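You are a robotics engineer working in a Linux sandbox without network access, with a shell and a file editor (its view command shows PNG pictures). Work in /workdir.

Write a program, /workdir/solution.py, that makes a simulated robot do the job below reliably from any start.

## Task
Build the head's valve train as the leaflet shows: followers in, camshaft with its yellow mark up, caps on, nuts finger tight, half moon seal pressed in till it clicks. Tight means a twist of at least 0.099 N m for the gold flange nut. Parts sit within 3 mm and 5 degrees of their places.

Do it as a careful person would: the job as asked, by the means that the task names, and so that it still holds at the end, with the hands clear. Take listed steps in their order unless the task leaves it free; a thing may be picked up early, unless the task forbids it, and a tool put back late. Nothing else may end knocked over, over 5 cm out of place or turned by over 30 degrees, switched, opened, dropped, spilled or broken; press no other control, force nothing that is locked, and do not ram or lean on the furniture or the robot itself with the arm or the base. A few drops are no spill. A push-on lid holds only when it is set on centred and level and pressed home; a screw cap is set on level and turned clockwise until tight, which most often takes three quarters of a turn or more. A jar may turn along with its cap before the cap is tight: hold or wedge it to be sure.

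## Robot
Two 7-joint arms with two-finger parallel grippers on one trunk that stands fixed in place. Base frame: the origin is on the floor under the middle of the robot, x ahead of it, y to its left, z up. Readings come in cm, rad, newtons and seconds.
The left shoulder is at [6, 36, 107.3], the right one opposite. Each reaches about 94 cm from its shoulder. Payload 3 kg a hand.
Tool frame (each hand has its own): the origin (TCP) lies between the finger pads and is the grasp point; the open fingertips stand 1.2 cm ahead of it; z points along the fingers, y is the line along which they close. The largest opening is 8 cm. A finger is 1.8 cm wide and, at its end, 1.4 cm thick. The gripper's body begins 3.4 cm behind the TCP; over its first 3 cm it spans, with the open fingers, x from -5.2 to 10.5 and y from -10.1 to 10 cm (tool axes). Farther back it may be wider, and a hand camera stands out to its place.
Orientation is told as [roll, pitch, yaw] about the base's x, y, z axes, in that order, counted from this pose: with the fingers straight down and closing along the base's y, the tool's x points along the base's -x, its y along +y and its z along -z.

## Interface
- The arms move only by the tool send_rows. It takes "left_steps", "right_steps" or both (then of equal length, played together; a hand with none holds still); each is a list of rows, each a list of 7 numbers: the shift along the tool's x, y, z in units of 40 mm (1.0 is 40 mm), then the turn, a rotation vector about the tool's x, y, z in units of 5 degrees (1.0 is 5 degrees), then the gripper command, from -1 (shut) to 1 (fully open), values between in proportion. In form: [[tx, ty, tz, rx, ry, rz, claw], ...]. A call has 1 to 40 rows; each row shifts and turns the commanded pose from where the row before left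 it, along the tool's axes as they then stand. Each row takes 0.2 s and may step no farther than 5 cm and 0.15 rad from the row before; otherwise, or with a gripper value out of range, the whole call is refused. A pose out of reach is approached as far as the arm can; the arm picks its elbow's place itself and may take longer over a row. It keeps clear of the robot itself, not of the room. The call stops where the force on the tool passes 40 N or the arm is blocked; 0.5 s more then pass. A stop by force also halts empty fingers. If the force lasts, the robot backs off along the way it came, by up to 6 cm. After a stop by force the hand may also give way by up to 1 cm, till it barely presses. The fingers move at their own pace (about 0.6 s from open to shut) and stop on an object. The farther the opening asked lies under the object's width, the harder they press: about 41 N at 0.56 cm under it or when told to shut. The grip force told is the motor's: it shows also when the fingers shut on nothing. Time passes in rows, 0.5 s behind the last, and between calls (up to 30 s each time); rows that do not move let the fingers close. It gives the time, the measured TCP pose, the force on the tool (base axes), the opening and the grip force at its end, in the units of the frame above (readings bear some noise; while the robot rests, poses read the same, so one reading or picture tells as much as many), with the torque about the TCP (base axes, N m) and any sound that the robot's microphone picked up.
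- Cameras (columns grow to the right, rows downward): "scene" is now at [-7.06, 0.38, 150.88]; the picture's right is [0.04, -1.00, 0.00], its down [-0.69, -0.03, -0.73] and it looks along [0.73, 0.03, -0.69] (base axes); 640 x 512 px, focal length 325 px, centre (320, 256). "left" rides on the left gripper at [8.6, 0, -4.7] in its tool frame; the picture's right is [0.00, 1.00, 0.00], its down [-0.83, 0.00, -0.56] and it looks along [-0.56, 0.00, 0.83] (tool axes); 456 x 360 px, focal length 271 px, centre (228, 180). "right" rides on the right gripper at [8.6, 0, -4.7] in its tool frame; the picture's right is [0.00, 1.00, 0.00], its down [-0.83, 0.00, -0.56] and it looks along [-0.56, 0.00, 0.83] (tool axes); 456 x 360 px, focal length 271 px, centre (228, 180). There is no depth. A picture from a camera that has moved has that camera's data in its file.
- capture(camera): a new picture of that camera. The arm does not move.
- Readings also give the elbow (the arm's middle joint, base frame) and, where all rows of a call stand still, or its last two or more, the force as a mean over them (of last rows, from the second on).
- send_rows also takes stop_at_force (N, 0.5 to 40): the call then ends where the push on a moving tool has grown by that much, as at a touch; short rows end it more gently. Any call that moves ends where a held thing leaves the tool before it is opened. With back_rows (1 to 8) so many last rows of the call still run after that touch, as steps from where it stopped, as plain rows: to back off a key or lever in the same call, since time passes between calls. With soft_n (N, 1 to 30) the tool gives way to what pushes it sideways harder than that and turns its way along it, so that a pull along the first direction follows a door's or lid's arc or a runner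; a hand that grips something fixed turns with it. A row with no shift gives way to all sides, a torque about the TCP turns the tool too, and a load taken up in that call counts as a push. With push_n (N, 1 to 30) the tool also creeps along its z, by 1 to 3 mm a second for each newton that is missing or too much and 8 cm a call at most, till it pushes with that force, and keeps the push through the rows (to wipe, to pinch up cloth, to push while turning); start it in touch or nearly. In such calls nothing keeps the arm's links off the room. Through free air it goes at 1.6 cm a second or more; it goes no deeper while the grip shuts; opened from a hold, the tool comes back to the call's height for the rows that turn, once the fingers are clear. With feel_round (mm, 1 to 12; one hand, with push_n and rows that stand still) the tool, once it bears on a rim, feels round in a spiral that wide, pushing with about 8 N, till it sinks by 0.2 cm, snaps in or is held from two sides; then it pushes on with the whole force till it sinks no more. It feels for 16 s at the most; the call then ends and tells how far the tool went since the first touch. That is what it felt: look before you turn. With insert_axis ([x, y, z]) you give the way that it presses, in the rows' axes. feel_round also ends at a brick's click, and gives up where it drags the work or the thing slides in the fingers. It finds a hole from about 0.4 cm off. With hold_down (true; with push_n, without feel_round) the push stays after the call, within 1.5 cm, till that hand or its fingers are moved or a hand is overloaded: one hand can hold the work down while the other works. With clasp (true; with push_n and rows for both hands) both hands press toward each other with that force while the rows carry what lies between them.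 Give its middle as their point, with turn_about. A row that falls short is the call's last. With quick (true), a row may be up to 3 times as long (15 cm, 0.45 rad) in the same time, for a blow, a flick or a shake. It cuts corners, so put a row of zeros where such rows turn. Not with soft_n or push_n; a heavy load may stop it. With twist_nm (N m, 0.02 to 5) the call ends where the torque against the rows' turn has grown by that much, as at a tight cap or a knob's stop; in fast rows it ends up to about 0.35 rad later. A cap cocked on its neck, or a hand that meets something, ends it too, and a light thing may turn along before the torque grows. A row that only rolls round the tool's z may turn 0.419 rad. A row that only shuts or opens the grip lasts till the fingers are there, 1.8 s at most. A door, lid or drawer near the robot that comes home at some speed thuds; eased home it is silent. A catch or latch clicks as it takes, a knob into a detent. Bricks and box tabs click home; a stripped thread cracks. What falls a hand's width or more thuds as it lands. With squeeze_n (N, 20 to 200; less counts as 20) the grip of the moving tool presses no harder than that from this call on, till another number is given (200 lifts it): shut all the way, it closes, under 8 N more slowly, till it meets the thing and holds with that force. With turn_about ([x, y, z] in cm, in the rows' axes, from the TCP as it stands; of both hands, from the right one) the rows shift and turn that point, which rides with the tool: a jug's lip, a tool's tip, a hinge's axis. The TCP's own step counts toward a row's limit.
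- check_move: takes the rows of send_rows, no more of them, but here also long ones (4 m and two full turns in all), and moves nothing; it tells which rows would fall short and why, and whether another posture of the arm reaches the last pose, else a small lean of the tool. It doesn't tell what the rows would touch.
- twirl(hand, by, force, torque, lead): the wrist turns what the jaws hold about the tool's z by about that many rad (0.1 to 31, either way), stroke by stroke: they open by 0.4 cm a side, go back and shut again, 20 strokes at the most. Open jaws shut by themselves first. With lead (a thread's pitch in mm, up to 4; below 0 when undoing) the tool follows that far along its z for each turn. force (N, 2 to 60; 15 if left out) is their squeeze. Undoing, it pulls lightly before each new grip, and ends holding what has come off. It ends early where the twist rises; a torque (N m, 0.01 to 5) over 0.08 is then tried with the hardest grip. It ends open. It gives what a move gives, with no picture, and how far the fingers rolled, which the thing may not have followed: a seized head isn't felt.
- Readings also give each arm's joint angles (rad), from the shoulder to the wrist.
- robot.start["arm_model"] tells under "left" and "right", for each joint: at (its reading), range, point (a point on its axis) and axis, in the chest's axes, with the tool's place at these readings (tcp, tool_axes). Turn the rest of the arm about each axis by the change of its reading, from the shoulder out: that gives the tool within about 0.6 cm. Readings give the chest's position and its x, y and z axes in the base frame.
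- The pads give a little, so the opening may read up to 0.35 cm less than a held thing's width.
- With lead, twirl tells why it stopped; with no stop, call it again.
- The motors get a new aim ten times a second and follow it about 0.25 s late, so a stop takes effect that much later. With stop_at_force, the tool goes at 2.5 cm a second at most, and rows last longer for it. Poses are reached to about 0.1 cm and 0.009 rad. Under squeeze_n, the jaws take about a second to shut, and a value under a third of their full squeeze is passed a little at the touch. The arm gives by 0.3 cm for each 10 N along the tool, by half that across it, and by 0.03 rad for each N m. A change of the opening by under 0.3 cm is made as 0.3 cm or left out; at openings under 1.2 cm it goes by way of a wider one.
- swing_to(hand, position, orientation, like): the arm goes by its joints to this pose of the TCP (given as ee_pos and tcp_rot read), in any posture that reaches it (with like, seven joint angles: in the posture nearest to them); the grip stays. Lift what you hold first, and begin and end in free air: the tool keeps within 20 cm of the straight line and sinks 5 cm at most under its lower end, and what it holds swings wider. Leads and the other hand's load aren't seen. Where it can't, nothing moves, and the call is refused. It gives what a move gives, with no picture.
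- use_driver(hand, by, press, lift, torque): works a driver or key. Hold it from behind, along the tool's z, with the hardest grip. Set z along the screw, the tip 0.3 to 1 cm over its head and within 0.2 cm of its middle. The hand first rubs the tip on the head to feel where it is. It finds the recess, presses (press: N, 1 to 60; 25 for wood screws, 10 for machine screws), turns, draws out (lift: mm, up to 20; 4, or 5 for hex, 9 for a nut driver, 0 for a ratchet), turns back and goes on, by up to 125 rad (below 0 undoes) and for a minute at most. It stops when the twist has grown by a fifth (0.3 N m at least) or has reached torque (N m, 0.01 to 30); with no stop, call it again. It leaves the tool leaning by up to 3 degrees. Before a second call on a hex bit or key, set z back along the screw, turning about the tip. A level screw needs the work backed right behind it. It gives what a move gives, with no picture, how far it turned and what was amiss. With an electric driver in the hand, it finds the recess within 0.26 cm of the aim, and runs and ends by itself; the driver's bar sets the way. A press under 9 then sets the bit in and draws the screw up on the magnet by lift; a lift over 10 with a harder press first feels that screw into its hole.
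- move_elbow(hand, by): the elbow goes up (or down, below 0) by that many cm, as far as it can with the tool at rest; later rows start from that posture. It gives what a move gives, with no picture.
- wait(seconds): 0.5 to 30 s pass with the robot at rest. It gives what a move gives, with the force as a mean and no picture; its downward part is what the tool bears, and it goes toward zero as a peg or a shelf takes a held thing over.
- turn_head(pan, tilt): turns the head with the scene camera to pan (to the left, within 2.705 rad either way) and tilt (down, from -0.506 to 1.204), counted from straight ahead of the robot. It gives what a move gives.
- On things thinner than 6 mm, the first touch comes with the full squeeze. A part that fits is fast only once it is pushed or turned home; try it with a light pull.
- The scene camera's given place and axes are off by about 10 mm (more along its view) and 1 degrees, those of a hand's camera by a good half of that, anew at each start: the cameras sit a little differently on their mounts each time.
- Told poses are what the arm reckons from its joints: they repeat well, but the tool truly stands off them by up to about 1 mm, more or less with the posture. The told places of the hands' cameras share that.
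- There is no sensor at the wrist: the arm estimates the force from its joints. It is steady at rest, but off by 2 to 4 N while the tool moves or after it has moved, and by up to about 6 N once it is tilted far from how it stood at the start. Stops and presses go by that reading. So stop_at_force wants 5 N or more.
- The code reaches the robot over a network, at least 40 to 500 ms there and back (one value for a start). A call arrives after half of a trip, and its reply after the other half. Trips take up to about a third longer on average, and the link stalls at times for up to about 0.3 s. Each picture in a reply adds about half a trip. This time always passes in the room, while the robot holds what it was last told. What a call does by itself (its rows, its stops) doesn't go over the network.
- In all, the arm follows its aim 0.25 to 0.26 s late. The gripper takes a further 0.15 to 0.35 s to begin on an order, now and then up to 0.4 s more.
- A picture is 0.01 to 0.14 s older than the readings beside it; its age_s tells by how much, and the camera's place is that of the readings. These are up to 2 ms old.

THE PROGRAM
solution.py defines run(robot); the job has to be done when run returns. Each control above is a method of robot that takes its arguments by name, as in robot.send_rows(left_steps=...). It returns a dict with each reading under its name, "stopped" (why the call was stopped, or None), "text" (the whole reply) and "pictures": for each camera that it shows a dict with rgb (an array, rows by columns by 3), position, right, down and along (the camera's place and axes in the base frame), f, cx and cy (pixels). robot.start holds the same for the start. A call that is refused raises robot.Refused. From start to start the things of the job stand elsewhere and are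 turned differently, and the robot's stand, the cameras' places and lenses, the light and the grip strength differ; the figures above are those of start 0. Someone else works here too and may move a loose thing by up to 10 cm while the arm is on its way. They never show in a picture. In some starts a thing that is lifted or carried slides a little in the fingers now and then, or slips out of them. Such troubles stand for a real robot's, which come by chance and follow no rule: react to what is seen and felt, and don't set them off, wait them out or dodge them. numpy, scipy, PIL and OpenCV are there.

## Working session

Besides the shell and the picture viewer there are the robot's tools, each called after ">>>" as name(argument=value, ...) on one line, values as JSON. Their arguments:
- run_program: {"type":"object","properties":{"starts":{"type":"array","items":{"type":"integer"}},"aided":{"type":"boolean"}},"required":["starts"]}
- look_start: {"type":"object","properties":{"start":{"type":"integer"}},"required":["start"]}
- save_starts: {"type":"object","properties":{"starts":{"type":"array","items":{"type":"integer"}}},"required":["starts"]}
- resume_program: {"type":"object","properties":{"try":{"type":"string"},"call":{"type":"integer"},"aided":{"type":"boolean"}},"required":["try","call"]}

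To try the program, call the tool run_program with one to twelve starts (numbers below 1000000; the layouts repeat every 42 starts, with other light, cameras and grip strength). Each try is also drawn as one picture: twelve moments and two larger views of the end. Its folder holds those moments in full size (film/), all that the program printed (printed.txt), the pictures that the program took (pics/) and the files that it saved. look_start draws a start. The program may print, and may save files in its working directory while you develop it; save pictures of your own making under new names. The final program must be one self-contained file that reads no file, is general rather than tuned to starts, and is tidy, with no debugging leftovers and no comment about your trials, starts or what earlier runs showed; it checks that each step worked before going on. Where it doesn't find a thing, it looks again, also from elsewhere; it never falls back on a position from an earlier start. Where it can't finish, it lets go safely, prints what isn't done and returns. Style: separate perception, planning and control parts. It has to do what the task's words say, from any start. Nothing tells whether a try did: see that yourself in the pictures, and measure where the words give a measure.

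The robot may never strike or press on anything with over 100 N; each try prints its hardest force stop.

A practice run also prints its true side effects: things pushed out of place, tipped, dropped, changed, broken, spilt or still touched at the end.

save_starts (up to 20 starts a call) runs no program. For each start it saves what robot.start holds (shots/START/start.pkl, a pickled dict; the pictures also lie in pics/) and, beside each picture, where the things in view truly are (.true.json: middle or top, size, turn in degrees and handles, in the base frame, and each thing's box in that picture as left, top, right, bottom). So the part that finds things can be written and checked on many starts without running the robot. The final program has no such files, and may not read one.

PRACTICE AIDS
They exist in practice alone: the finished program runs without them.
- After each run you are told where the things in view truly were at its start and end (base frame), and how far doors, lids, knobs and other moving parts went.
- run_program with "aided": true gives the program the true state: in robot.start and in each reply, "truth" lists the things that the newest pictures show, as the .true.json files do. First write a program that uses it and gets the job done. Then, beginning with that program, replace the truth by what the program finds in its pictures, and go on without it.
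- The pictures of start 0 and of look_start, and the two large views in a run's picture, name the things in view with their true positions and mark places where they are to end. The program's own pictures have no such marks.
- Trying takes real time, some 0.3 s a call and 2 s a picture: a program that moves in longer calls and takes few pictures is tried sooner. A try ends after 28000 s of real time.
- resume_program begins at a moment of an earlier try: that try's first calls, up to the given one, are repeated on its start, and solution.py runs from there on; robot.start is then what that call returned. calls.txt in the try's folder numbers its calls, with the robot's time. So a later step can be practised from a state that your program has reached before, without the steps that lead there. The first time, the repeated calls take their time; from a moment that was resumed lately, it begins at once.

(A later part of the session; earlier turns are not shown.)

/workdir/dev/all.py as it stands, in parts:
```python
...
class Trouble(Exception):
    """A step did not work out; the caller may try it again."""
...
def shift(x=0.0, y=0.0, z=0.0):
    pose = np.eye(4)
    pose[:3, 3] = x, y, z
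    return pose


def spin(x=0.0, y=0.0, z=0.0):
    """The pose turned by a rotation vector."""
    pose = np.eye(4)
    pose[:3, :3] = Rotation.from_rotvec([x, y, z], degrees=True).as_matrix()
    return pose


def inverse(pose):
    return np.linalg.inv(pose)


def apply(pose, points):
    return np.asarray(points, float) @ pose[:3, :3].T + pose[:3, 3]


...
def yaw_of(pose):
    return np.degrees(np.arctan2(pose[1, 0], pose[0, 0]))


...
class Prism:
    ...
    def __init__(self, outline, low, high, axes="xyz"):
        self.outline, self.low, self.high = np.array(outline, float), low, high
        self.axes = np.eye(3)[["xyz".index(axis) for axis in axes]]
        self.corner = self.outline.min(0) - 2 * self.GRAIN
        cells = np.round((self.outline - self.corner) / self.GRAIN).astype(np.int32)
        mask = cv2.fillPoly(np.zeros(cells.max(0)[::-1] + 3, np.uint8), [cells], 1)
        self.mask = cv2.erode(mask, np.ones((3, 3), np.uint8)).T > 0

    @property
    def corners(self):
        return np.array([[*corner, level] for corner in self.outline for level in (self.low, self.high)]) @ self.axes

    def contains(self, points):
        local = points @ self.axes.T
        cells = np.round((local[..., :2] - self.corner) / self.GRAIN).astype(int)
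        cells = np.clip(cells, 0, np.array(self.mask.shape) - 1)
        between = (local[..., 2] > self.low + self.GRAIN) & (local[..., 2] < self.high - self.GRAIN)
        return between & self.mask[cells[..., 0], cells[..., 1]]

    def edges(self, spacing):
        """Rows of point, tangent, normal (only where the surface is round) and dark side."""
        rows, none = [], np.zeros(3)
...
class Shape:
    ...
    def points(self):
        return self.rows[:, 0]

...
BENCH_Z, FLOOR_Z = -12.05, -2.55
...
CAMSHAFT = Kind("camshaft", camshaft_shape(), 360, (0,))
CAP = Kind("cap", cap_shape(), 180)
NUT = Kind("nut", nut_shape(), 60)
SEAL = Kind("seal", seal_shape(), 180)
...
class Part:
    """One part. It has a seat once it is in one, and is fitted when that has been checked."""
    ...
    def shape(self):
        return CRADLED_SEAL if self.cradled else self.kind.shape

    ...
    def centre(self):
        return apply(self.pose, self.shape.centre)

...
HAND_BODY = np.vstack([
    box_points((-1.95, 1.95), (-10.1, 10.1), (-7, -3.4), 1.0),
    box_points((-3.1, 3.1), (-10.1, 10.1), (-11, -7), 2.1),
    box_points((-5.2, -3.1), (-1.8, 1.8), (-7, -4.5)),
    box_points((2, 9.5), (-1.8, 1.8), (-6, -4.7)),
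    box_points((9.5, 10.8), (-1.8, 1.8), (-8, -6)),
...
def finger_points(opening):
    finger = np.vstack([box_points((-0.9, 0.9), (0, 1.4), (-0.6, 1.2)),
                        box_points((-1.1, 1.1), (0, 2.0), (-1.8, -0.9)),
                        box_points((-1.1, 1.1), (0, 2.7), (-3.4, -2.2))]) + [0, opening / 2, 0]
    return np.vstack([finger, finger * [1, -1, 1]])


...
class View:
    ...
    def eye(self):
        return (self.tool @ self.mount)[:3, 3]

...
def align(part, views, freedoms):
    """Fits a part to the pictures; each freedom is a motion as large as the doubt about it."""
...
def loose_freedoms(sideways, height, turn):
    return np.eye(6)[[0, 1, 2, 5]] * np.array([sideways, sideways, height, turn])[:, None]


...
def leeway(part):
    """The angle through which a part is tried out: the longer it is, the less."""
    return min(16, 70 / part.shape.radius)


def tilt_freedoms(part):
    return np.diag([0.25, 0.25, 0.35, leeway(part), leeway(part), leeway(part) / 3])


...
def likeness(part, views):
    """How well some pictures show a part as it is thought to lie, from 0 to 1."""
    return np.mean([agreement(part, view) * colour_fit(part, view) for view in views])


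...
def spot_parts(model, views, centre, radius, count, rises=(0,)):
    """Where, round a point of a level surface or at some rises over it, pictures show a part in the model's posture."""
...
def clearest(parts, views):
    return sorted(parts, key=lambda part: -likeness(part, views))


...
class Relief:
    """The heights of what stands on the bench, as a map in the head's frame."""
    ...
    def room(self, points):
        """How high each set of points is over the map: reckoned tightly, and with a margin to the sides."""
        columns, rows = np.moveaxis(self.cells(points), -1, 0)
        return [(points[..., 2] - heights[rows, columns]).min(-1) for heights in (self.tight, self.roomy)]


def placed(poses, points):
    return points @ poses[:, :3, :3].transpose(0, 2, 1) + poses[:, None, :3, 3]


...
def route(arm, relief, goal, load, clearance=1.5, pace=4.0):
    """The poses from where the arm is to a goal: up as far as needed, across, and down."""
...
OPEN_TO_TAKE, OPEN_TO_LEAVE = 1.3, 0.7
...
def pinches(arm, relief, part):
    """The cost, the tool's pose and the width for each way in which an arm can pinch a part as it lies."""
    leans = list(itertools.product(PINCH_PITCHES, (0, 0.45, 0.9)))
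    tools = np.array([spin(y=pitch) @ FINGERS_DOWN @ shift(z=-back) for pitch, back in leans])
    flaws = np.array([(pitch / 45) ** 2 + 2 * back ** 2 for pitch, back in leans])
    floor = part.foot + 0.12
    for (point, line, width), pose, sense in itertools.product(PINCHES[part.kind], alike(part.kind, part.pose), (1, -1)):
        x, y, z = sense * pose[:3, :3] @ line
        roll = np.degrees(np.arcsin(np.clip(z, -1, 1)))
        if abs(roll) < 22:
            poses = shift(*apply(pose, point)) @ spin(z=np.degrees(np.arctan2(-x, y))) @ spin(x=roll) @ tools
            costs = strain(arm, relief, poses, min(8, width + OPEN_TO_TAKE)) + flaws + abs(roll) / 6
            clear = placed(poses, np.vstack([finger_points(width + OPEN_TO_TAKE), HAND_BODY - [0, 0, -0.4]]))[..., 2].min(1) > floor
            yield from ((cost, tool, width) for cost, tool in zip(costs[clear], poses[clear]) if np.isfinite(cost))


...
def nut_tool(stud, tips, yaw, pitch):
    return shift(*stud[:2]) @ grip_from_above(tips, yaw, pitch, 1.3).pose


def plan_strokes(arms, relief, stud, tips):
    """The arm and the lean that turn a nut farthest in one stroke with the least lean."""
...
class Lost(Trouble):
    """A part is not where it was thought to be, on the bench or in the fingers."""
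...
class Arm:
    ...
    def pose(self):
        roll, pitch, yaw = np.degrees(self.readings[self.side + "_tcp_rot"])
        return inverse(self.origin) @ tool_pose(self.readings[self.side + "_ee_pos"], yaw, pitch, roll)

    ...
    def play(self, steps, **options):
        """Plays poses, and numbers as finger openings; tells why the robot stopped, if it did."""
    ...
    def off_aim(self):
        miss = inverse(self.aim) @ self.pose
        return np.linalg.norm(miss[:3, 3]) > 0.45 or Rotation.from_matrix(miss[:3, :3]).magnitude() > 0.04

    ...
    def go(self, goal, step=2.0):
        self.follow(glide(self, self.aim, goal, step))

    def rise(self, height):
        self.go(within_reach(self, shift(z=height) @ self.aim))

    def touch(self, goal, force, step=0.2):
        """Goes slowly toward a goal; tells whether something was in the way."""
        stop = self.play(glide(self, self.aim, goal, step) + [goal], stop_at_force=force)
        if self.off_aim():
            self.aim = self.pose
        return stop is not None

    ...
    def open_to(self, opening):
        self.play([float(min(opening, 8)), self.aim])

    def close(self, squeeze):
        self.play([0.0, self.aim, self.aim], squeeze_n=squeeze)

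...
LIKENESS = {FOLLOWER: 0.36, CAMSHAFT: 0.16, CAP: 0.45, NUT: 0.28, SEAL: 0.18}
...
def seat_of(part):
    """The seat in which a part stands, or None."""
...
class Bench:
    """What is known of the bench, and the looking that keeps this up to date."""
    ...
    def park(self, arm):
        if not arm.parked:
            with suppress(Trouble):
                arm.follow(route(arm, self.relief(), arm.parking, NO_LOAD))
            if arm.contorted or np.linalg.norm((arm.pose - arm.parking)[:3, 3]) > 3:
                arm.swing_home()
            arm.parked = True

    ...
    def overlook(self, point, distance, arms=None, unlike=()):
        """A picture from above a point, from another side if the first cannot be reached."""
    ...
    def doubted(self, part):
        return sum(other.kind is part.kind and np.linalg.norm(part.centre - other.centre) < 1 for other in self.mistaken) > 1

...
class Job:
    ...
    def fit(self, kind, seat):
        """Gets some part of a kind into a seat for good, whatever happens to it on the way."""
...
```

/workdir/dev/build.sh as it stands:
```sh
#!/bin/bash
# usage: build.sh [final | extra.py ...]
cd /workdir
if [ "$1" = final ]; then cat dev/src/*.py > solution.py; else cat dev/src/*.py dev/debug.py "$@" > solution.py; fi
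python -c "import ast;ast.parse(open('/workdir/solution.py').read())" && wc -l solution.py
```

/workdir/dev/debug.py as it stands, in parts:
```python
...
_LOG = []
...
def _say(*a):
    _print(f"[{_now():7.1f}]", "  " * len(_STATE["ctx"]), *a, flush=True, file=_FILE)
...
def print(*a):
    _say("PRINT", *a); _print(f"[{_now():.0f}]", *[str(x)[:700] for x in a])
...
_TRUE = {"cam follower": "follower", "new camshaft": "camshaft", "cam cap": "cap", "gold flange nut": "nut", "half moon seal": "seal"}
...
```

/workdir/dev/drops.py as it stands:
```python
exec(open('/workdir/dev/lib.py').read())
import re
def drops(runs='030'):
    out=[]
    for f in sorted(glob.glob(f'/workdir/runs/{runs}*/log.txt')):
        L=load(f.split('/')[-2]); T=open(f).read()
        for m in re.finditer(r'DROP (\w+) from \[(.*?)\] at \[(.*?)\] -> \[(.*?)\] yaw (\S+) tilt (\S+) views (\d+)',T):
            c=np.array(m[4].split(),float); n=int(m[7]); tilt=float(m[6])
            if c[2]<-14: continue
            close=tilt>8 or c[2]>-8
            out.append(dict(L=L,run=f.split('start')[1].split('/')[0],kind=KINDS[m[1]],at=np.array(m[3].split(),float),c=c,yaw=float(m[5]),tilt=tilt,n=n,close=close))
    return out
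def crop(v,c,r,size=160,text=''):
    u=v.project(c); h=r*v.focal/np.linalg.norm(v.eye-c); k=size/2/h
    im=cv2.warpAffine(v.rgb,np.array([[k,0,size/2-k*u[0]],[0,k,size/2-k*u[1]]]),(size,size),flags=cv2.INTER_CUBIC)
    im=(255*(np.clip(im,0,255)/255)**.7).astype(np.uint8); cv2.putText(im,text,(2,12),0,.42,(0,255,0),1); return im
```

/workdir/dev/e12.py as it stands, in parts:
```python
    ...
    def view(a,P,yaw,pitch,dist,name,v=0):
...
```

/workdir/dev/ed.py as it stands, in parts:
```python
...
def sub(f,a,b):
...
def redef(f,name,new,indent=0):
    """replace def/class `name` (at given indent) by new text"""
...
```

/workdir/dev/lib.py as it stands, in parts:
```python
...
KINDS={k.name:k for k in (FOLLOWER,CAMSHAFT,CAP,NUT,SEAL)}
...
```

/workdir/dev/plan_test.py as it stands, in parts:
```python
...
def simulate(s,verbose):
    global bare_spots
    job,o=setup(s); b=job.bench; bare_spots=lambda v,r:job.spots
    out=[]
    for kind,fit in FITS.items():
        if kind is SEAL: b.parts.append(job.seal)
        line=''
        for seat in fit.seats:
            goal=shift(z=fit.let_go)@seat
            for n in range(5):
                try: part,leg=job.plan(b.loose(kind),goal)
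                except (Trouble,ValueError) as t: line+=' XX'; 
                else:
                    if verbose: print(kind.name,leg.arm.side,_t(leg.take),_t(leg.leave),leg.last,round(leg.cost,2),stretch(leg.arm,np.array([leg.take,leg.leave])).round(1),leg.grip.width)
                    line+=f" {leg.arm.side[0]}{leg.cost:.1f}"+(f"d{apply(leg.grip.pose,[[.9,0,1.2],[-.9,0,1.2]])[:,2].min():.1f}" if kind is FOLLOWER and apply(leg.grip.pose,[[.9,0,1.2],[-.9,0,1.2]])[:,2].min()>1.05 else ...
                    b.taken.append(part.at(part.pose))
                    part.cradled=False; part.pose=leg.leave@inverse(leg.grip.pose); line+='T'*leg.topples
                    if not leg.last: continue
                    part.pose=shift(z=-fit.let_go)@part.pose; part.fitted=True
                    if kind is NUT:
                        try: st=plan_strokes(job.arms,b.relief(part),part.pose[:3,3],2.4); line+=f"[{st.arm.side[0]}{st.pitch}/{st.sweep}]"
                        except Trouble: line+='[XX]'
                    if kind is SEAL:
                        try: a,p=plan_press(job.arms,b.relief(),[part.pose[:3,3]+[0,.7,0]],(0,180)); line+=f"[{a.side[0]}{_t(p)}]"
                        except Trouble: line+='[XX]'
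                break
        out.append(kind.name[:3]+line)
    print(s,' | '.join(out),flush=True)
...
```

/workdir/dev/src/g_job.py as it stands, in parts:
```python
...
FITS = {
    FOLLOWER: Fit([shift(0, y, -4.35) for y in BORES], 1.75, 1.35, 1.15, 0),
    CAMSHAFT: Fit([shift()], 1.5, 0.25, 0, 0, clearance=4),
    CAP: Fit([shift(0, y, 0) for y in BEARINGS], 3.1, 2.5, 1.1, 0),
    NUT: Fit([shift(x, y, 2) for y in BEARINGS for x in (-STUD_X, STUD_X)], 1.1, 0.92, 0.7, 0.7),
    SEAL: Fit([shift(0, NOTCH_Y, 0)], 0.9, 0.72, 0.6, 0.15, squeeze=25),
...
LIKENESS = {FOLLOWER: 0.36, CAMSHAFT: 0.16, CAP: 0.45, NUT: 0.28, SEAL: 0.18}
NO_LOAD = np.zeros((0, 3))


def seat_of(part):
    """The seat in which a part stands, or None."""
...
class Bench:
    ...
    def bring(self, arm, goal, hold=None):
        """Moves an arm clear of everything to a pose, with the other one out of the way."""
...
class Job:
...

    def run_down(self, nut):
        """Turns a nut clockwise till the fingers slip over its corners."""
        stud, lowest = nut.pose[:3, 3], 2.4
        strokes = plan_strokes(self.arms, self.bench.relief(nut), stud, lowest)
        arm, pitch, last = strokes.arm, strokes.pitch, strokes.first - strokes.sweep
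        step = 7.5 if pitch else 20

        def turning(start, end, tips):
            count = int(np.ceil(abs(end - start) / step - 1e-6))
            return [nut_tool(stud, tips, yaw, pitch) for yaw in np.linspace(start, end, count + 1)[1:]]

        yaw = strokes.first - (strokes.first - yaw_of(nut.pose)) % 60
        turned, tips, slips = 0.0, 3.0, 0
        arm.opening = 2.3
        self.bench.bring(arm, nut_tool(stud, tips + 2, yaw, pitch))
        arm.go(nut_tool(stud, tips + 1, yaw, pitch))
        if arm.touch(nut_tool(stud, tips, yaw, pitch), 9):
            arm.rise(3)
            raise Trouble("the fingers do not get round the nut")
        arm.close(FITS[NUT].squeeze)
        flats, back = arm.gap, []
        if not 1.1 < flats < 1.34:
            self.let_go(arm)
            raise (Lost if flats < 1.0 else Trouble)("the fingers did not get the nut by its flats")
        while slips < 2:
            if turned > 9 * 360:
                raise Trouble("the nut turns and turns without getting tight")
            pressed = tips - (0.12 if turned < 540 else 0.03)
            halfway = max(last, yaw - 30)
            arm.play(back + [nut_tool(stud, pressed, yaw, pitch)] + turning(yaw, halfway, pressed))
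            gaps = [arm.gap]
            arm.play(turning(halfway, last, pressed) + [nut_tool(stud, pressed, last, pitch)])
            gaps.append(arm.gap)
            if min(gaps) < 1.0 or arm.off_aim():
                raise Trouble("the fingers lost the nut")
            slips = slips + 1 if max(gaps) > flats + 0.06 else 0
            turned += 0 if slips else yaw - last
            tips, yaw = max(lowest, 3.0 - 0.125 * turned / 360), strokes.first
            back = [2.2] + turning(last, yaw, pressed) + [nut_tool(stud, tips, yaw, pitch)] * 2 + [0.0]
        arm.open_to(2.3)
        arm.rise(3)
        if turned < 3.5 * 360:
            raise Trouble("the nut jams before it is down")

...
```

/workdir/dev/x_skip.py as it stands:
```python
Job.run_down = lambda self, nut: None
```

View /workdir/view/a.png

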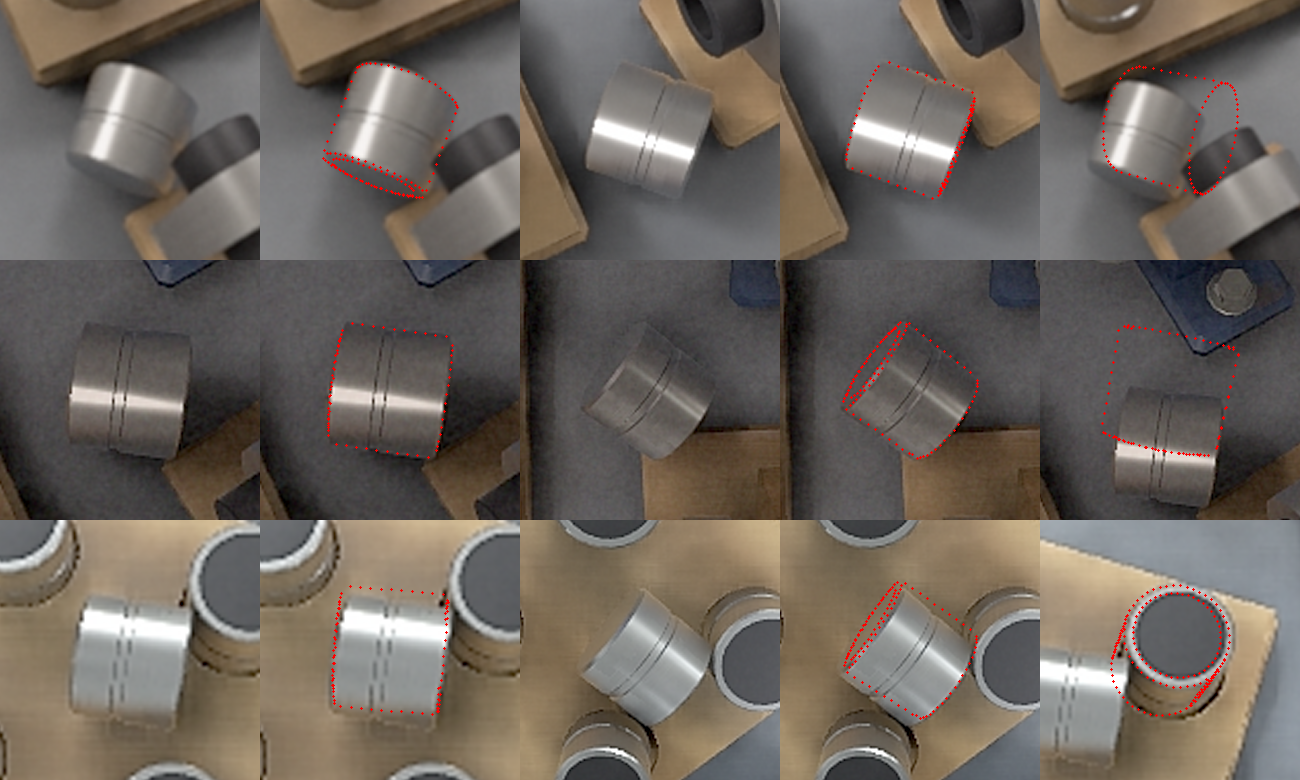

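```bash
cd /workdir; python - <<'E'
exec(open('dev/ed.py').read())
redef('d_','identify','''
def identify(kind, views, point, possible):
    """The part, in any possible posture, that best explains some pictures of a place from all round; or None."""
    models = [Part(kind, spin(x=tilt)) for tilt in kind.tilts] + [Part(kind, np.eye(4), True)] * (kind is SEAL)
    found = []
    for model in models:
        level = point[2] - (model.centre[2] - model.foot)
        rises = np.arange(-2.4, 2.5, 0.15) if point[2] > FLOOR_Z - 3 else BENCH_Z - level + np.arange(0, 1.7, 0.15)
        found += spot_parts(model, views, np.r_[point[:2], level], 2.2, 2, rises)
    found = [align(part, views, loose_freedoms(0.2, 0.2, 0.3 * leeway(part))) for part in filter(possible, found)]
    found += [align(part, views, tilt_freedoms(part)) for part in clearest(found, views)[:4]]
    return next(filter(possible, clearest(found, views)), None)
''')
redef('g_','inspect','''
    def inspect(self, kind, point):
        """Looks at a place from all round; returns how clearly a part of a kind shows there, and the part."""
        def possible(part):
            heights = relief.room(apply(part.pose, part.shape.points)[:, None])[0]
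            lies = seat_of(part) is not None or (np.percentile(heights, 70) > 0.3 and heights.min() < 3)
            known = any(other.kind is kind and np.linalg.norm(other.centre - part.centre) < 1.2 for other in self.parts)
            return lies and not known and not self.doubted(part)

        relief = Relief(self.parts, None if kind is CAMSHAFT else self.rest)
        views = []
        for _ in range(5):
            with suppress(Trouble):
                views.append(self.overlook(point, 25 if kind is CAMSHAFT else 15, unlike=[view.eye for view in views]))
        part = identify(kind, views, point, possible) if len(views) > 1 else None
        if part is None:
            return 0, None
        part.seat = seat_of(part)
        return likeness(part, views) / LIKENESS[kind], part
''',4)
E
cat > /tmp/t1.py <<'E'
exec(open('/workdir/dev/drops.py').read())
import time
D=drops()
sel=[int(a) for a in sys.argv[1:]]
for i,d in enumerate(D):
    if not d['close'] or (sel and i not in sel): continue
    V=d['L']['V']; views=[V[d['n']+1],V[d['n']+2]]; kind=d['kind']
    r=views[0].rec; parts=[Part(KINDS[n],p) for n,p,f in r['parts']]; parts=[p for p in parts if np.linalg.norm(p.centre-d['c'])>.5]
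    relief=Relief(parts,r['rest'])
    def possible(part):
        heights = relief.room(apply(part.pose, part.shape.points)[:, None])[0]
        lies = seat_of(part) is not None or (np.percentile(heights, 70) > 0.3 and heights.min() < 3)
        known = any(other.kind is kind and np.linalg.norm(other.centre - part.centre) < 1.2 for other in parts)
        return lies and not known
    t=time.process_time()
    p=identify(d['kind'],views,d['c']+[.6,-.5,.5],possible)
    if p is None: print(i,'none'); continue
    print(i,d['run'],d['kind'].name,d['c'],'tilt',d['tilt'],'->',(p.centre-d['c']).round(2),round(np.degrees(np.arccos(np.clip(p.pose[2,2],-1,1)))),'lik %.2f'%(likeness(p,views)/LIKENESS[p.kind]),'%.1fs'%(time.process_time()-t),flush=True)
E
python /tmp/t1.py
```

```text
2 0 follower [ 1.79  2.79 -1.27] tilt 0.0 -> [-0.06  0.04 -0.01] 2 lik 1.67 5.0s
3 0 follower [-16.37  17.14 -10.57] tilt 90.0 -> [-0.03  0.01  0.01] 89 lik 0.93 4.6s
5 0 nut [ -9.32 -16.53 -11.6 ] tilt 180.0 -> [0.01 0.06 0.05] 180 lik 2.49 1.0s
7 0 nut [ -9.83 -21.93 -10.7 ] tilt 90.0 -> [-0.02  0.04  0.11] 89 lik 1.38 1.0s
8 0 cap [ -7.73 -19.74 -10.4 ] tilt 162.0 -> [ 0.09 -0.05 -0.04] 163 lik 1.17 3.8s
10 0 cap [ -7.04 -25.04  -9.3 ] tilt 26.0 -> [-0.16  0.13  0.  ] 18 lik 1.38 3.8s
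12 1 follower [-10.85  16.14 -10.57] tilt 90.0 -> [-0.61  0.67  1.25] 110 lik 0.50 4.7s
13 1 follower [ 0.14  2.81 -1.55] tilt 42.0 -> [-0.11 -0.16 -0.08] 40 lik 1.42 4.7s
16 14 follower [-4.35 17.29 -9.7 ] tilt 20.0 -> [-0.08  0.02  0.11] 19 lik 1.12 4.9s
19 14 follower [-1.78 21.31 -9.26] tilt 71.0 -> [-0.02 -0.04 -0.1 ] 70 lik 1.46 4.6s
20 14 follower [-2.18 17.41 -9.26] tilt 104.0 -> [-0.06 -0.    0.05] 102 lik 0.94 5.1s
23 14 nut [-0.17 -1.98 -3.86] tilt 0.0 -> [0.04 0.07 1.52] 90 lik 0.20 0.6s
24 none
26 14 seal [-0.17  6.52 -2.86] tilt 64.0 -> [ 0.12 -2.57  2.88] 79 lik 1.01 2.8s
27 16 follower [ 3.29 23.71 -9.22] tilt 90.0 -> [ 0.06 -0.21 -0.02] 91 lik 0.82 4.7s
32 16 nut [2.33 9.71 3.18] tilt 0.0 -> [ 0.04 -0.09 -0.04] 1 lik 1.80 1.0s
33 16 nut [-20.92  -9.85 -11.62] tilt 180.0 -> [ 0.04 -0.08  0.1 ] 177 lik 2.39 1.1s
34 16 nut [ 0.43  6.6  -3.72] tilt 90.0 -> [ 0.24 -0.21  1.55] 0 lik 0.62 0.9s
35 16 nut [ 2.38 -9.49  3.18] tilt 0.0 -> [ 0.02 -0.1   0.01] 0 lik 1.90 1.0s
37 16 cap [-11.88 -25.73 -10.32] tilt 180.0 -> [ 0.01 -0.12 -0.06] 179 lik 1.28 4.0s
39 21 follower [ 0.01 -2.69 -3.07] tilt 0.0 -> [-0.04 -0.06  0.04] 2 lik 1.59 4.5s
40 21 follower [ 0.08  3.09 -1.87] tilt 137.0 -> [-0.03 -0.13  0.05] 138 lik 1.21 4.9s
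42 21 follower [-0.01 12.39 -3.17] tilt 180.0 -> [-0.08 -0.21  1.3 ] 160 lik 1.19 4.8s
43 21 follower [ -5.84 -17.1  -10.67] tilt 90.0 -> [-0.01 -0.1   0.15] 96 lik 0.82 5.3s
46 21 nut [ -3.58 -11.    -2.07] tilt 180.0 -> [-0.03 -0.06  0.15] 180 lik 1.75 1.1s
48 21 cap [ -1.98 -12.69  -1.87] tilt 23.0 -> [0.14 0.03 0.2 ] 18 lik 0.77 4.3s
49 21 cap [0.01 0.01 1.03] tilt 0.0 -> [-0.14  0.09 -0.06] 174 lik 0.45 4.4s
51 7 follower [-0.29 -2.78 -1.78] tilt 133.0 -> [-0.03  0.   -0.03] 130 lik 1.13 5.4s
52 7 follower [ -9.62  16.76 -10.78] tilt 180.0 -> [0.16 0.3  0.09] 167 lik 1.20 4.9s
```

```bash
cd /workdir; python - <<'E'
exec(open('dev/ed.py').read())
sub('g_','np.percentile(heights, 70) > 0.3','np.percentile(heights, 90) > 0.3')
redef('g_','run_down','''
    def run_down(self, nut):
        """Grips a nut on its stud by its flats, and winds it down till it is tight."""
        stud = nut.pose[:3, 3]
        strokes = plan_strokes(self.arms, self.bench.relief(nut), stud, NUT_TIPS_LAST)
        arm, yaw = strokes.arm, strokes.first - (strokes.first - yaw_of(nut.pose)) % 60
        tool = nut_tool(stud, NUT_TIPS_FIRST, yaw, strokes.pitch)
        arm.opening = NUT_OPENING
        self.bench.bring(arm, shift(z=2) @ tool)
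        try:
            arm.go(shift(z=1) @ tool)
            if arm.touch(tool, 9):
                raise Trouble("the fingers do not get round the nut")
            arm.close(FITS[NUT].squeeze)
            if not 1.1 < arm.gap < 1.34:
                raise (Lost if arm.gap < 1.0 else Trouble)("the fingers did not get the nut by its flats")
            turned = self.wind(strokes, stud, yaw)
        finally:
            arm.open_to(NUT_OPENING)
            arm.rise(3)
        if turned < 3.5 * 360:
            raise Trouble("the nut jams before it is down")

    def wind(self, strokes, stud, yaw):
        """Turns a gripped nut clockwise till the fingers slip over its corners; returns how far it turned."""
        def turning(start, end, tips):
            count = int(np.ceil(abs(end - start) / (7.5 if strokes.pitch else 20) - 1e-6))
            return [nut_tool(stud, tips, yaw, strokes.pitch) for yaw in np.linspace(start, end, count + 1)[1:]]

        arm, last = strokes.arm, strokes.first - strokes.sweep
        flats, tips, turned, slips, back = arm.gap, NUT_TIPS_FIRST, 0.0, 0, []
        while slips < 2:
            if turned > 9 * 360:
                raise Trouble("the nut turns and turns without getting tight")
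            pressed = tips - (0.12 if turned < 540 else 0.03)
            halfway, gaps = max(last, yaw - 30), []
            for steps in (back + [nut_tool(stud, pressed, yaw, strokes.pitch)] + turning(yaw, halfway, pressed),
                          turning(halfway, last, pressed) + [nut_tool(stud, pressed, last, strokes.pitch)]):
                if arm.play(steps) or arm.gap < 1.0:
                    raise Trouble("the fingers lost the nut")
                gaps.append(arm.gap)
            slips = slips + 1 if max(gaps) > flats + 0.06 else 0
            turned += 0 if slips else yaw - last
            tips, yaw = max(NUT_TIPS_LAST, NUT_TIPS_FIRST - NUT_LEAD * turned / 360), strokes.first
            back = [NUT_OPENING] + turning(last, yaw, pressed) + [nut_tool(stud, tips, yaw, strokes.pitch)] * 2 + [0.0]
        return turned
''',4)
sub('g_','NO_LOAD = np.zeros((0, 3))','''NO_LOAD = np.zeros((0, 3))

# While a nut is run down: the fingertips' first and last height, the thread's lead, and the opening between strokes.
NUT_TIPS_FIRST, NUT_TIPS_LAST, NUT_LEAD, NUT_OPENING = 3.0, 2.4, 0.125, 2.2''')
sub('e_','''np.vstack([finger_points(width + OPEN_TO_TAKE), HAND_BODY - [0, 0, -0.4]]))[..., 2].min(1) > floor''','''hand)[..., 2].min(1) > part.foot + 0.12''')
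sub('e_','''    floor = part.foot + 0.12
''','')
sub('e_','''            clear = placed(poses, hand)''','''            hand = np.vstack([finger_points(width + OPEN_TO_TAKE), HAND_BODY + [0, 0, 0.4]])
            clear = placed(poses, hand)''')
E
grep -n "arm.off_aim()" dev/src/g_job.py; grep -n -B3 -A40 "> run_down" runs/029_start14/log.txt | sed -n 1,60p | cut -c1-220
```

```text
500-[ 1048.7]      < seen [(-0.03 0.00 1.49 | -180.0 1.7 -180.0), 0.443] cpu 0.0
501-[ 1048.7]      < seen [(-0.03 0.00 1.48 | -180.0 1.7 -180.0), 0.447] cpu 0.0
502-[ 1053.0]      #365 right 8 {'stop_at_force': 6} (-2.39 -0.01 4.30 | 59.9 -0.0 0.0) gap 1.24 F [0.6, 2.2, 1.6] | row 6 (right hand): TOUCH; the commanded pose now lies on the row's line, as far along as the tool got 
503:[ 1056.8]    > run_down nut(-2.40 -0.00 2.70 | 60.0 0.0 0.0)
504-[ 1062.2]      #368 right 22 {} (-2.39 -0.03 6.20 | -179.8 0.1 -0.1) gap 2.34 F [0.1, 1.0, 0.0] T [0.0, -0.29, -0.04] |  
505-[ 1063.7]      #369 right 3 {} (-2.39 -0.02 5.22 | -179.8 0.2 -0.1) gap 2.34 F [0.9, 1.6, 0.2] T [-0.17, -0.18, -0.08] |  
506-[ 1066.0]      #370 right 7 {'stop_at_force': 9} (-2.44 -0.02 4.12 | -179.8 0.1 -0.1) gap 2.34 F [0.1, 0.3, 0.9] T [-0.06, -0.18, -0.07] |  
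507-[ 1067.9]      #371 right 3 {'squeeze_n': 60} (-2.44 0.01 4.12 | -179.8 -0.4 -0.1) gap 1.24 F [0.3, 1.6, 0.3] T [-0.01, -0.08, -0.11] |  
508-[ 1069.4]      #372 right 3 {} (-2.45 0.03 4.11 | 149.9 -0.3 0.1) gap 1.24 F [0.9, 0.1, 4.5] T [0.1, -0.13, 0.06] |  
509-[ 1072.7]      #373 right 12 {} (-2.36 -0.04 4.04 | -55.6 -0.0 0.1) gap 1.24 F [4.8, 3.7, 0.0] T [-0.2, -0.07, -0.17] |  
510-[ 1078.5]      #374 right 19 {} (-2.43 0.04 4.04 | 154.5 -0.1 0.0) gap 1.24 F [1.0, 2.2, 1.7] T [0.17, -0.12, -0.04] |  
511-[ 1081.8]      #375 right 12 {} (-2.34 -0.05 3.93 | -55.7 -0.0 0.1) gap 1.24 F [4.6, 3.1, -0.3] T [-0.06, -0.22, -0.08] |  
512-[ 1087.5]      #376 right 19 {} (-2.42 0.04 3.97 | 154.4 -0.3 0.1) gap 1.24 F [1.5, 2.7, 3.7] T [-0.1, -0.07, -0.14] |  
513-[ 1090.8]      #377 right 12 {} (-2.36 -0.03 3.88 | -55.5 0.1 0.2) gap 1.24 F [3.9, 5.0, -0.3] T [-0.19, -0.3, -0.05] |  
514-[ 1096.6]      #378 right 19 {} (-2.47 0.05 3.88 | 154.5 -0.2 0.2) gap 1.24 F [-0.6, 0.7, -0.2] T [0.23, -0.21, -0.16] |  
515-[ 1099.9]      #379 right 12 {} (-2.35 -0.06 3.82 | -55.5 -0.0 0.1) gap 1.24 F [4.0, 3.0, 0.8] T [-0.08, 0.07, -0.27] |  
516-[ 1105.9]      #380 right 19 {} (-2.41 0.01 3.80 | 154.5 -0.1 0.1) gap 1.24 F [0.4, 1.4, 0.2] T [0.03, -0.23, -0.19] |  
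517-[ 1110.0]      #381 right 12 {} (-2.38 0.00 3.74 | -55.3 0.1 0.1) gap 1.24 F [1.3, 1.0, 0.4] T [-0.07, -0.19, 0.01] |  
518-[ 1116.5]      #382 right 19 {} (-2.41 0.03 3.83 | 154.5 -0.1 -0.1) gap 1.24 F [0.0, 1.0, 1.7] T [-0.04, -0.14, 0.06] |  
519-[ 1119.8]      #383 right 12 {} (-2.36 -0.02 3.75 | -55.9 -0.0 0.1) gap 1.24 F [4.6, 1.7, 0.9] T [0.08, -0.08, -0.05] |  
520-[ 1125.9]      #384 right 19 {} (-2.44 0.05 3.69 | 154.6 -0.1 0.0) gap 1.24 F [1.0, 3.3, -0.3] T [0.02, -0.08, 0.03] |  
521-[ 1129.2]      #385 right 12 {} (-2.34 -0.06 3.60 | -55.8 -0.0 0.1) gap 1.24 F [3.2, 3.7, -0.5] T [-0.12, 0.09, -0.2] |  
522-[ 1134.8]      #386 right 19 {} (-2.39 0.02 3.58 | 154.4 -0.1 0.1) gap 1.24 F [1.0, 1.2, 0.5] T [-0.08, 0.04, -0.23] |  
523-[ 1138.1]      #387 right 12 {} (-2.36 -0.01 3.53 | -55.5 0.1 0.1) gap 1.24 F [-0.3, 0.9, 0.4] T [-0.05, -0.19, -0.01] |  
524-[ 1143.9]      #388 right 19 {} (-2.39 0.02 3.54 | 154.7 -0.2 0.1) gap 1.24 F [0.8, 0.7, 0.4] T [-0.01, -0.07, -0.11] |  
525-[ 1147.2]      #389 right 12 {} (-2.36 0.01 3.47 | -55.1 0.1 0.0) gap 1.24 F [2.6, 2.9, 1.1] T [0.0, -0.07, -0.04] |  
526-[ 1152.5]      #390 right 19 {} (-2.42 0.02 3.62 | 154.9 -0.3 0.0) gap 1.39 F [0.2, 0.8, 3.0] T [-0.04, -0.13, -0.05] |  
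527-[ 1155.8]      #391 right 12 {} (-2.41 0.05 3.51 | -55.7 0.1 0.1) gap 1.3 F [2.1, 3.6, 0.1] T [0.15, -0.18, -0.18] |  
528-[ 1161.3]      #392 right 19 {} (-2.39 0.02 3.55 | 154.8 -0.2 0.0) gap 1.39 F [1.4, 2.8, -1.0] T [-0.03, 0.01, 0.04] |  
529-[ 1165.4]      #393 right 12 {} (-2.41 0.04 3.50 | -55.5 0.1 -0.0) gap 1.3 F [0.6, 1.4, 0.7] T [0.22, 0.05, -0.3] |  
530-[ 1167.6]      #394 right 2 {} (-2.40 0.03 3.60 | -55.5 0.1 -0.0) gap 2.3 F [0.7, 1.9, -1.1] T [-0.03, 0.01, -0.18] |  
531-[ 1169.3]      #395 right 4 {} (-2.43 -0.03 6.55 | -55.5 0.1 -0.0) gap 2.3 F [0.8, 1.6, -0.6] T [-0.12, -0.07, -0.14] |  
532-[ 1169.3]  SNAP 11 call 395
533-[ 1169.3]  > fit nut (2.40 0.00 2.00 | 0.0 0.0 0.0)
534-[ 1169.3]    < plan [nut(-12.55 -25.55 -10.46 | 56.3 0.0 0.0), Leg[right take(-12.55 -25.55 -8.85 | 116.3 -8.0 0.0) leave(2.40 0.00 4.31 | 60.0 -8.0 0.0) last=True w=1.3 cost=0.28]] cpu 0.3
535-[ 1169.3]    > measure nut(-12.55 -25.55 -10.46 | 56.3 0.0 0.0) Leg[right take(-12.55 -25.55 -8.85 | 116.3 -8.0 0.0) leave(2.40 0.00 4.31 | 60.0 -8.0 0.0) last=True w=1.3 cost=0.28]
536-[ 1174.6]      look 83 right (-12.44 -31.96 -3.51 | -89.8 32.1 -0.0) true nut head [-17.17 -30.24 -10.75] tool [-2.37 -4.72  7.06] yaw -90.0 tilt 0 q 
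537-[ 1182.0]      look 84 right (-12.48 -25.58 -5.36 | 116.5 -7.9 0.1) true nut head [-12.48 -25.82 -10.75] tool [0.95 0.1  5.31] yaw -90.0 tilt 0 q 
538-[ 1182.0]      likeness nut(-12.51 -25.82 -11.16 | 59.4 0.0 0.0) [view83, view84] 0.55
539-[ 1182.0]      likeness nut(-12.51 -25.82 -11.18 | 121.5 0.0 0.0) [view83, view84] 0.54
540-[ 1182.0]      likeness nut(-12.50 -25.81 -11.15 | 59.5 -0.6 0.1) [view83, view84] 0.55
541-[ 1182.0]      likeness nut(-12.51 -25.82 -11.16 | 59.4 0.0 0.0) [view83, view84] 0.55
542-[ 1182.0]      likeness nut(-12.51 -25.82 -11.16 | 59.4 0.0 0.0) [view83] 0.58
543-[ 1182.0]      likeness nut(-12.51 -25.82 -11.16 | 59.4 0.0 0.0) [view84] 0.51
--
553-[ 1198.8]      < seen [(0.21 -0.01 1.61 | -180.0 -7.1 -180.0), 0.453] cpu 0.0
554-[ 1198.8]      < seen [(0.21 -0.00 1.62 | -180.0 -7.0 -180.0), 0.451] cpu 0.0
555-[ 1203.5]      #409 right 8 {'stop_at_force': 6} (2.38 -0.03 4.50 | 59.9 -8.1 -0.1) gap 1.21 F [0.0, 0.2, 0.7] | row 8 (right hand): TOUCH; the commanded pose now lies on the row's line, as far along as the tool got 
556:[ 1207.1]    > run_down nut(2.40 -0.00 2.70 | 60.0 0.0 0.0)
557-[ 1212.5]      #412 right 22 {} (2.41 0.03 6.18 | -179.8 0.1 -0.3) gap 2.31 F [0.2, 1.2, -0.2] T [0.0, -0.22, 0.0] |  
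558-[ 1214.0]      #413 right 3 {} (2.39 0.06 5.15 | -179.8 0.0 0.2) gap 2.31 F [1.5, 1.1, -0.5] T [0.14, -0.07, 0.05] |  
559-[ 1216.1]      #414 right 6 {'stop_at_force': 9} (2.43 -0.10 4.26 | -179.9 -0.0 0.2) gap 2.31 F [1.2, 1.9, 0.3] T [-0.1, 0.02, -0.09] |  
560-[ 1217.8]      #415 right 3 {'squeeze_n': 60} (2.45 0.04 4.28 | 179.8 0.1 -0.2) gap 1.24 F [3.0, 2.1, 0.3] T [0.06, -0.17, -0.14] |  
561-[ 1219.5]      #416 right 3 {} (2.45 0.02 4.27 | 149.8 -0.0 -0.3) gap 1.24 F [6.7, 3.0, 0.8] T [0.01, -0.17, -0.05] |  
562-[ 1222.8]      #417 right 12 {} (2.41 0.06 4.21 | -56.8 -0.1 0.0) gap 1.24 F [2.0, 4.6, 2.6] T [0.09, -0.21, -0.2] |  
563-[ 1228.4]      #418 right 19 {} (2.40 0.05 4.17 | 153.7 0.2 0.0) gap 1.24 F [0.9, 4.5, -0.3] T [0.04, -0.33, 0.02] |  
564-[ 1231.7]      #419 right 12 {} (2.44 -0.02 4.08 | -56.7 -0.0 -0.1) gap 1.24 F [0.2, 1.6, -0.6] T [0.08, -0.05, -0.2] |  
565-[ 1237.4]      #420 right 19 {} (2.35 0.05 4.06 | 153.6 0.2 -0.1) gap 1.24 F [2.2, 5.3, 2.1] T [-0.19, 0.07, -0.24] |  
566-[ 1240.7]      #421 right 12 {} (2.44 -0.01 3.98 | -56.5 -0.0 0.0) gap 1.24 F [0.8, 1.8, 1.3] T [0.02, -0.14, 0.04] |  
567-[ 1246.2]      #422 right 19 {} (2.39 0.04 3.98 | 153.3 0.1 0.0) gap 1.24 F [2.7, 5.0, -0.1] T [-0.11, -0.03, 0.07] |  
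```

```bash
cd /workdir; python - <<'E'
exec(open('dev/ed.py').read())
redef('g_','run_down','''
    def run_down(self, nut):
        """Grips a nut on its stud by its flats, and winds it down till it is tight."""
        strokes = plan_strokes(self.arms, self.bench.relief(nut), nut.seat[:3, 3], LOWEST_TIPS)
        arm, yaw = strokes.arm, strokes.first - (strokes.first - yaw_of(nut.pose)) % 60
        tool = nut_tool(nut.seat[:3, 3], tips_at(nut), yaw, strokes.pitch)
        arm.opening = NUT_OPENING
        self.bench.bring(arm, shift(z=2) @ tool)
        try:
            arm.go(shift(z=1) @ tool)
            if arm.touch(tool, 9):
                raise Trouble("the fingers do not get round the nut")
            arm.close(FITS[NUT].squeeze)
            if not 1.1 < arm.gap < 1.34:
                raise (Lost if arm.gap < 1.0 else Trouble)("the fingers did not get the nut by its flats")
            self.wind(nut, strokes, yaw)
        finally:
            arm.open_to(NUT_OPENING)
            arm.rise(3)
        if nut.over_seat > 0.26:
            raise Trouble("the nut jams before it is down")
''',4)
redef('g_','wind','''
    def wind(self, nut, strokes, yaw):
        """Turns a gripped nut clockwise, stroke by stroke, till the fingers slip over its corners twice running."""
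        def turning(start, end, tips):
            count = int(np.ceil(abs(end - start) / (7.5 if strokes.pitch else 20) - 1e-6))
            return [nut_tool(nut.seat[:3, 3], tips, yaw, strokes.pitch) for yaw in np.linspace(start, end, count + 1)]

        arm, last = strokes.arm, strokes.first - strokes.sweep
        flats, slips, back = arm.gap, 0, []
        while slips < 2:
            if nut.over_seat < -0.45:
                raise Trouble("the nut turns and turns without getting tight")
            pressed = tips_at(nut) - (0.12 if nut.over_seat > 0.51 else 0.03)
            halfway, gaps = max(last, yaw - 30), []
            for steps in (back + turning(yaw, halfway, pressed), turning(halfway, last, pressed)[1:] + turning(last, last, pressed)):
                if arm.play(steps) or arm.gap < 1.0 or arm.off_aim():
                    raise Trouble("the fingers lost the nut")
                gaps.append(arm.gap)
            slips = slips + 1 if max(gaps) > flats + 0.06 else 0
            if not slips:
                nut.pose = nut.pose @ shift(z=NUT_LEAD * (last - yaw) / 360) @ spin(z=last - yaw)
            yaw = strokes.first
            back = [NUT_OPENING] + turning(last, yaw, pressed)[1:] + turning(yaw, yaw, tips_at(nut)) * 2 + [0.0]
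''',4)
sub('g_','''
# While a nut is run down: the fingertips' first and last height, the thread's lead, and the opening between strokes.
NUT_TIPS_FIRST, NUT_TIPS_LAST, NUT_LEAD, NUT_OPENING = 3.0, 2.4, 0.125, 2.2''','''NUT_LEAD, NUT_OPENING, LOWEST_TIPS = 0.125, 2.2, 2.4


def tips_at(nut):
    """The fingertips' height for turning a nut on its stud: over its flange, and clear of the cap."""
    return max(LOWEST_TIPS, nut.pose[2, 3] + 0.3)''')
sub('b_','''    @property
    def in_head(self):''','''    @property
    def over_seat(self):
        return self.pose[2, 3] - self.seat[2, 3]

    @property
    def in_head(self):''')
sub('g_','''            for seat in fit.seats:
                self.fit(kind, seat)
                self.done.append(kind)
''','''            for seat in fit.seats:
                self.fit(kind, seat)
                self.done.append(kind)
            if kind is CAP:
                self.fit(CAMSHAFT, FITS[CAMSHAFT].seats[0])
''')
E
cat > dev/x_force.py <<'E'

_bring = Bench.bring
_rng = {}
FORCE = {"follower": 0.4, "camshaft": 0.0, "cap": 0.3, "nut": 0.25, "seal": 0.3}
def _bring2(self, arm, goal, hold=None):
    rng = _rng.setdefault(0, np.random.default_rng(int(abs(self.arms[0].origin[0, 3]) * 1e4) % 9973)) if hold else None
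    if hold and not getattr(hold, "spared", False) and rng.random() < FORCE[hold.part.kind.name]:
        way = route(arm, self.relief(hold.part), goal, apply(hold.pose, hold.part.shape.points[::3]), FITS[hold.part.kind].clearance, 2.6)
        k = max(1, int(rng.uniform(0.05, 1.0) * len(way))); opened = arm.gap + 0.9
        for each in self.arms:
            if each is not arm: self.park(each)
        if k > 30: arm.play(way[:k - 10]); way = way[k - 10:]; k = 10
        arm.play(way[:k] + [opened] + [way[min(k, len(way) - 1)]] * 3)
        _say("DROP", hold.part.kind.name, "from", hold.part.centre, "at", arm.pose[:3, 3])
        raise Lost("forced drop")
    if hold: hold.spared = True
    return _bring(self, arm, goal, hold)
Bench.bring = _bring2
_identify = identify
def identify(kind, views, point, possible):
    r = _identify(kind, views, point, possible)
    org = [_LOG[v.number]["origin"] for v in views]
    true = {tuple(np.round(apply(inverse(o), t["centre"]), 0)): (apply(inverse(o), t["centre"]), t.get("tilt")) for v, o in zip(views, org) for t in v.truth or [] if _TRUE.get(t["name"]) == kind.name}
    near = [f"{c} tilt {t}" for c, t in true.values() if np.linalg.norm((c - point)[:2]) < 4]
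    _say("IDENT", kind.name, point, [v.number for v in views], "->", None if r is None else f"{r.centre} tilt {np.degrees(np.arccos(np.clip(r.pose[2,2],-1,1))):.0f}", "TRUE", near[:3])
    return r
E
dev/build.sh dev/x_skip.py dev/x_force.py; (python dev/plan_test.py 26 & python dev/plan_test.py 0; wait)
```

```text
2123 solution.py
26 fol r2.6d1.3 l3.3> r1.1 l4.4> r2.5d1.3 l5.2d1.7 l3.5d1.3 l0.8 | cam l6.3 | cap r0.5 r2.4 r1.8~(2.5 -25.2|90 -0 0)(-7.2 -36.0|0 -0 0)>T r0.2 | nut r0.2[r0/240] r1.0[r-20/60] l0.6[l0/240] l2.7[l-10/120] r0.0[r0/240] r0.3[r-10/120] | sea r18.4~(9.0 -23.0|-14 -12 21)(-15.9 -18.5|46 -12 21)> l0.3[l(-0.0 15.9|0 -0 0)]
0 fol r1.0 l4.1> r1.1 l4.5> r2.5d1.3 l5.3d1.7 l2.6d1.3 l0.8 | cam l3.0 | cap r0.5 r2.4 r0.2 | nut r0.2[r0/240] r1.0[r-20/60] r1.1[l0/240] l3.4[l-10/120] r0.1[r0/240] r0.4[r-10/120] | sea r5.3~(6.7 -27.2|178 12 -3)(-18.1 -21.9|30 12 -3)> l0.4[l(-0.0 15.9|0 -0 0)]
```

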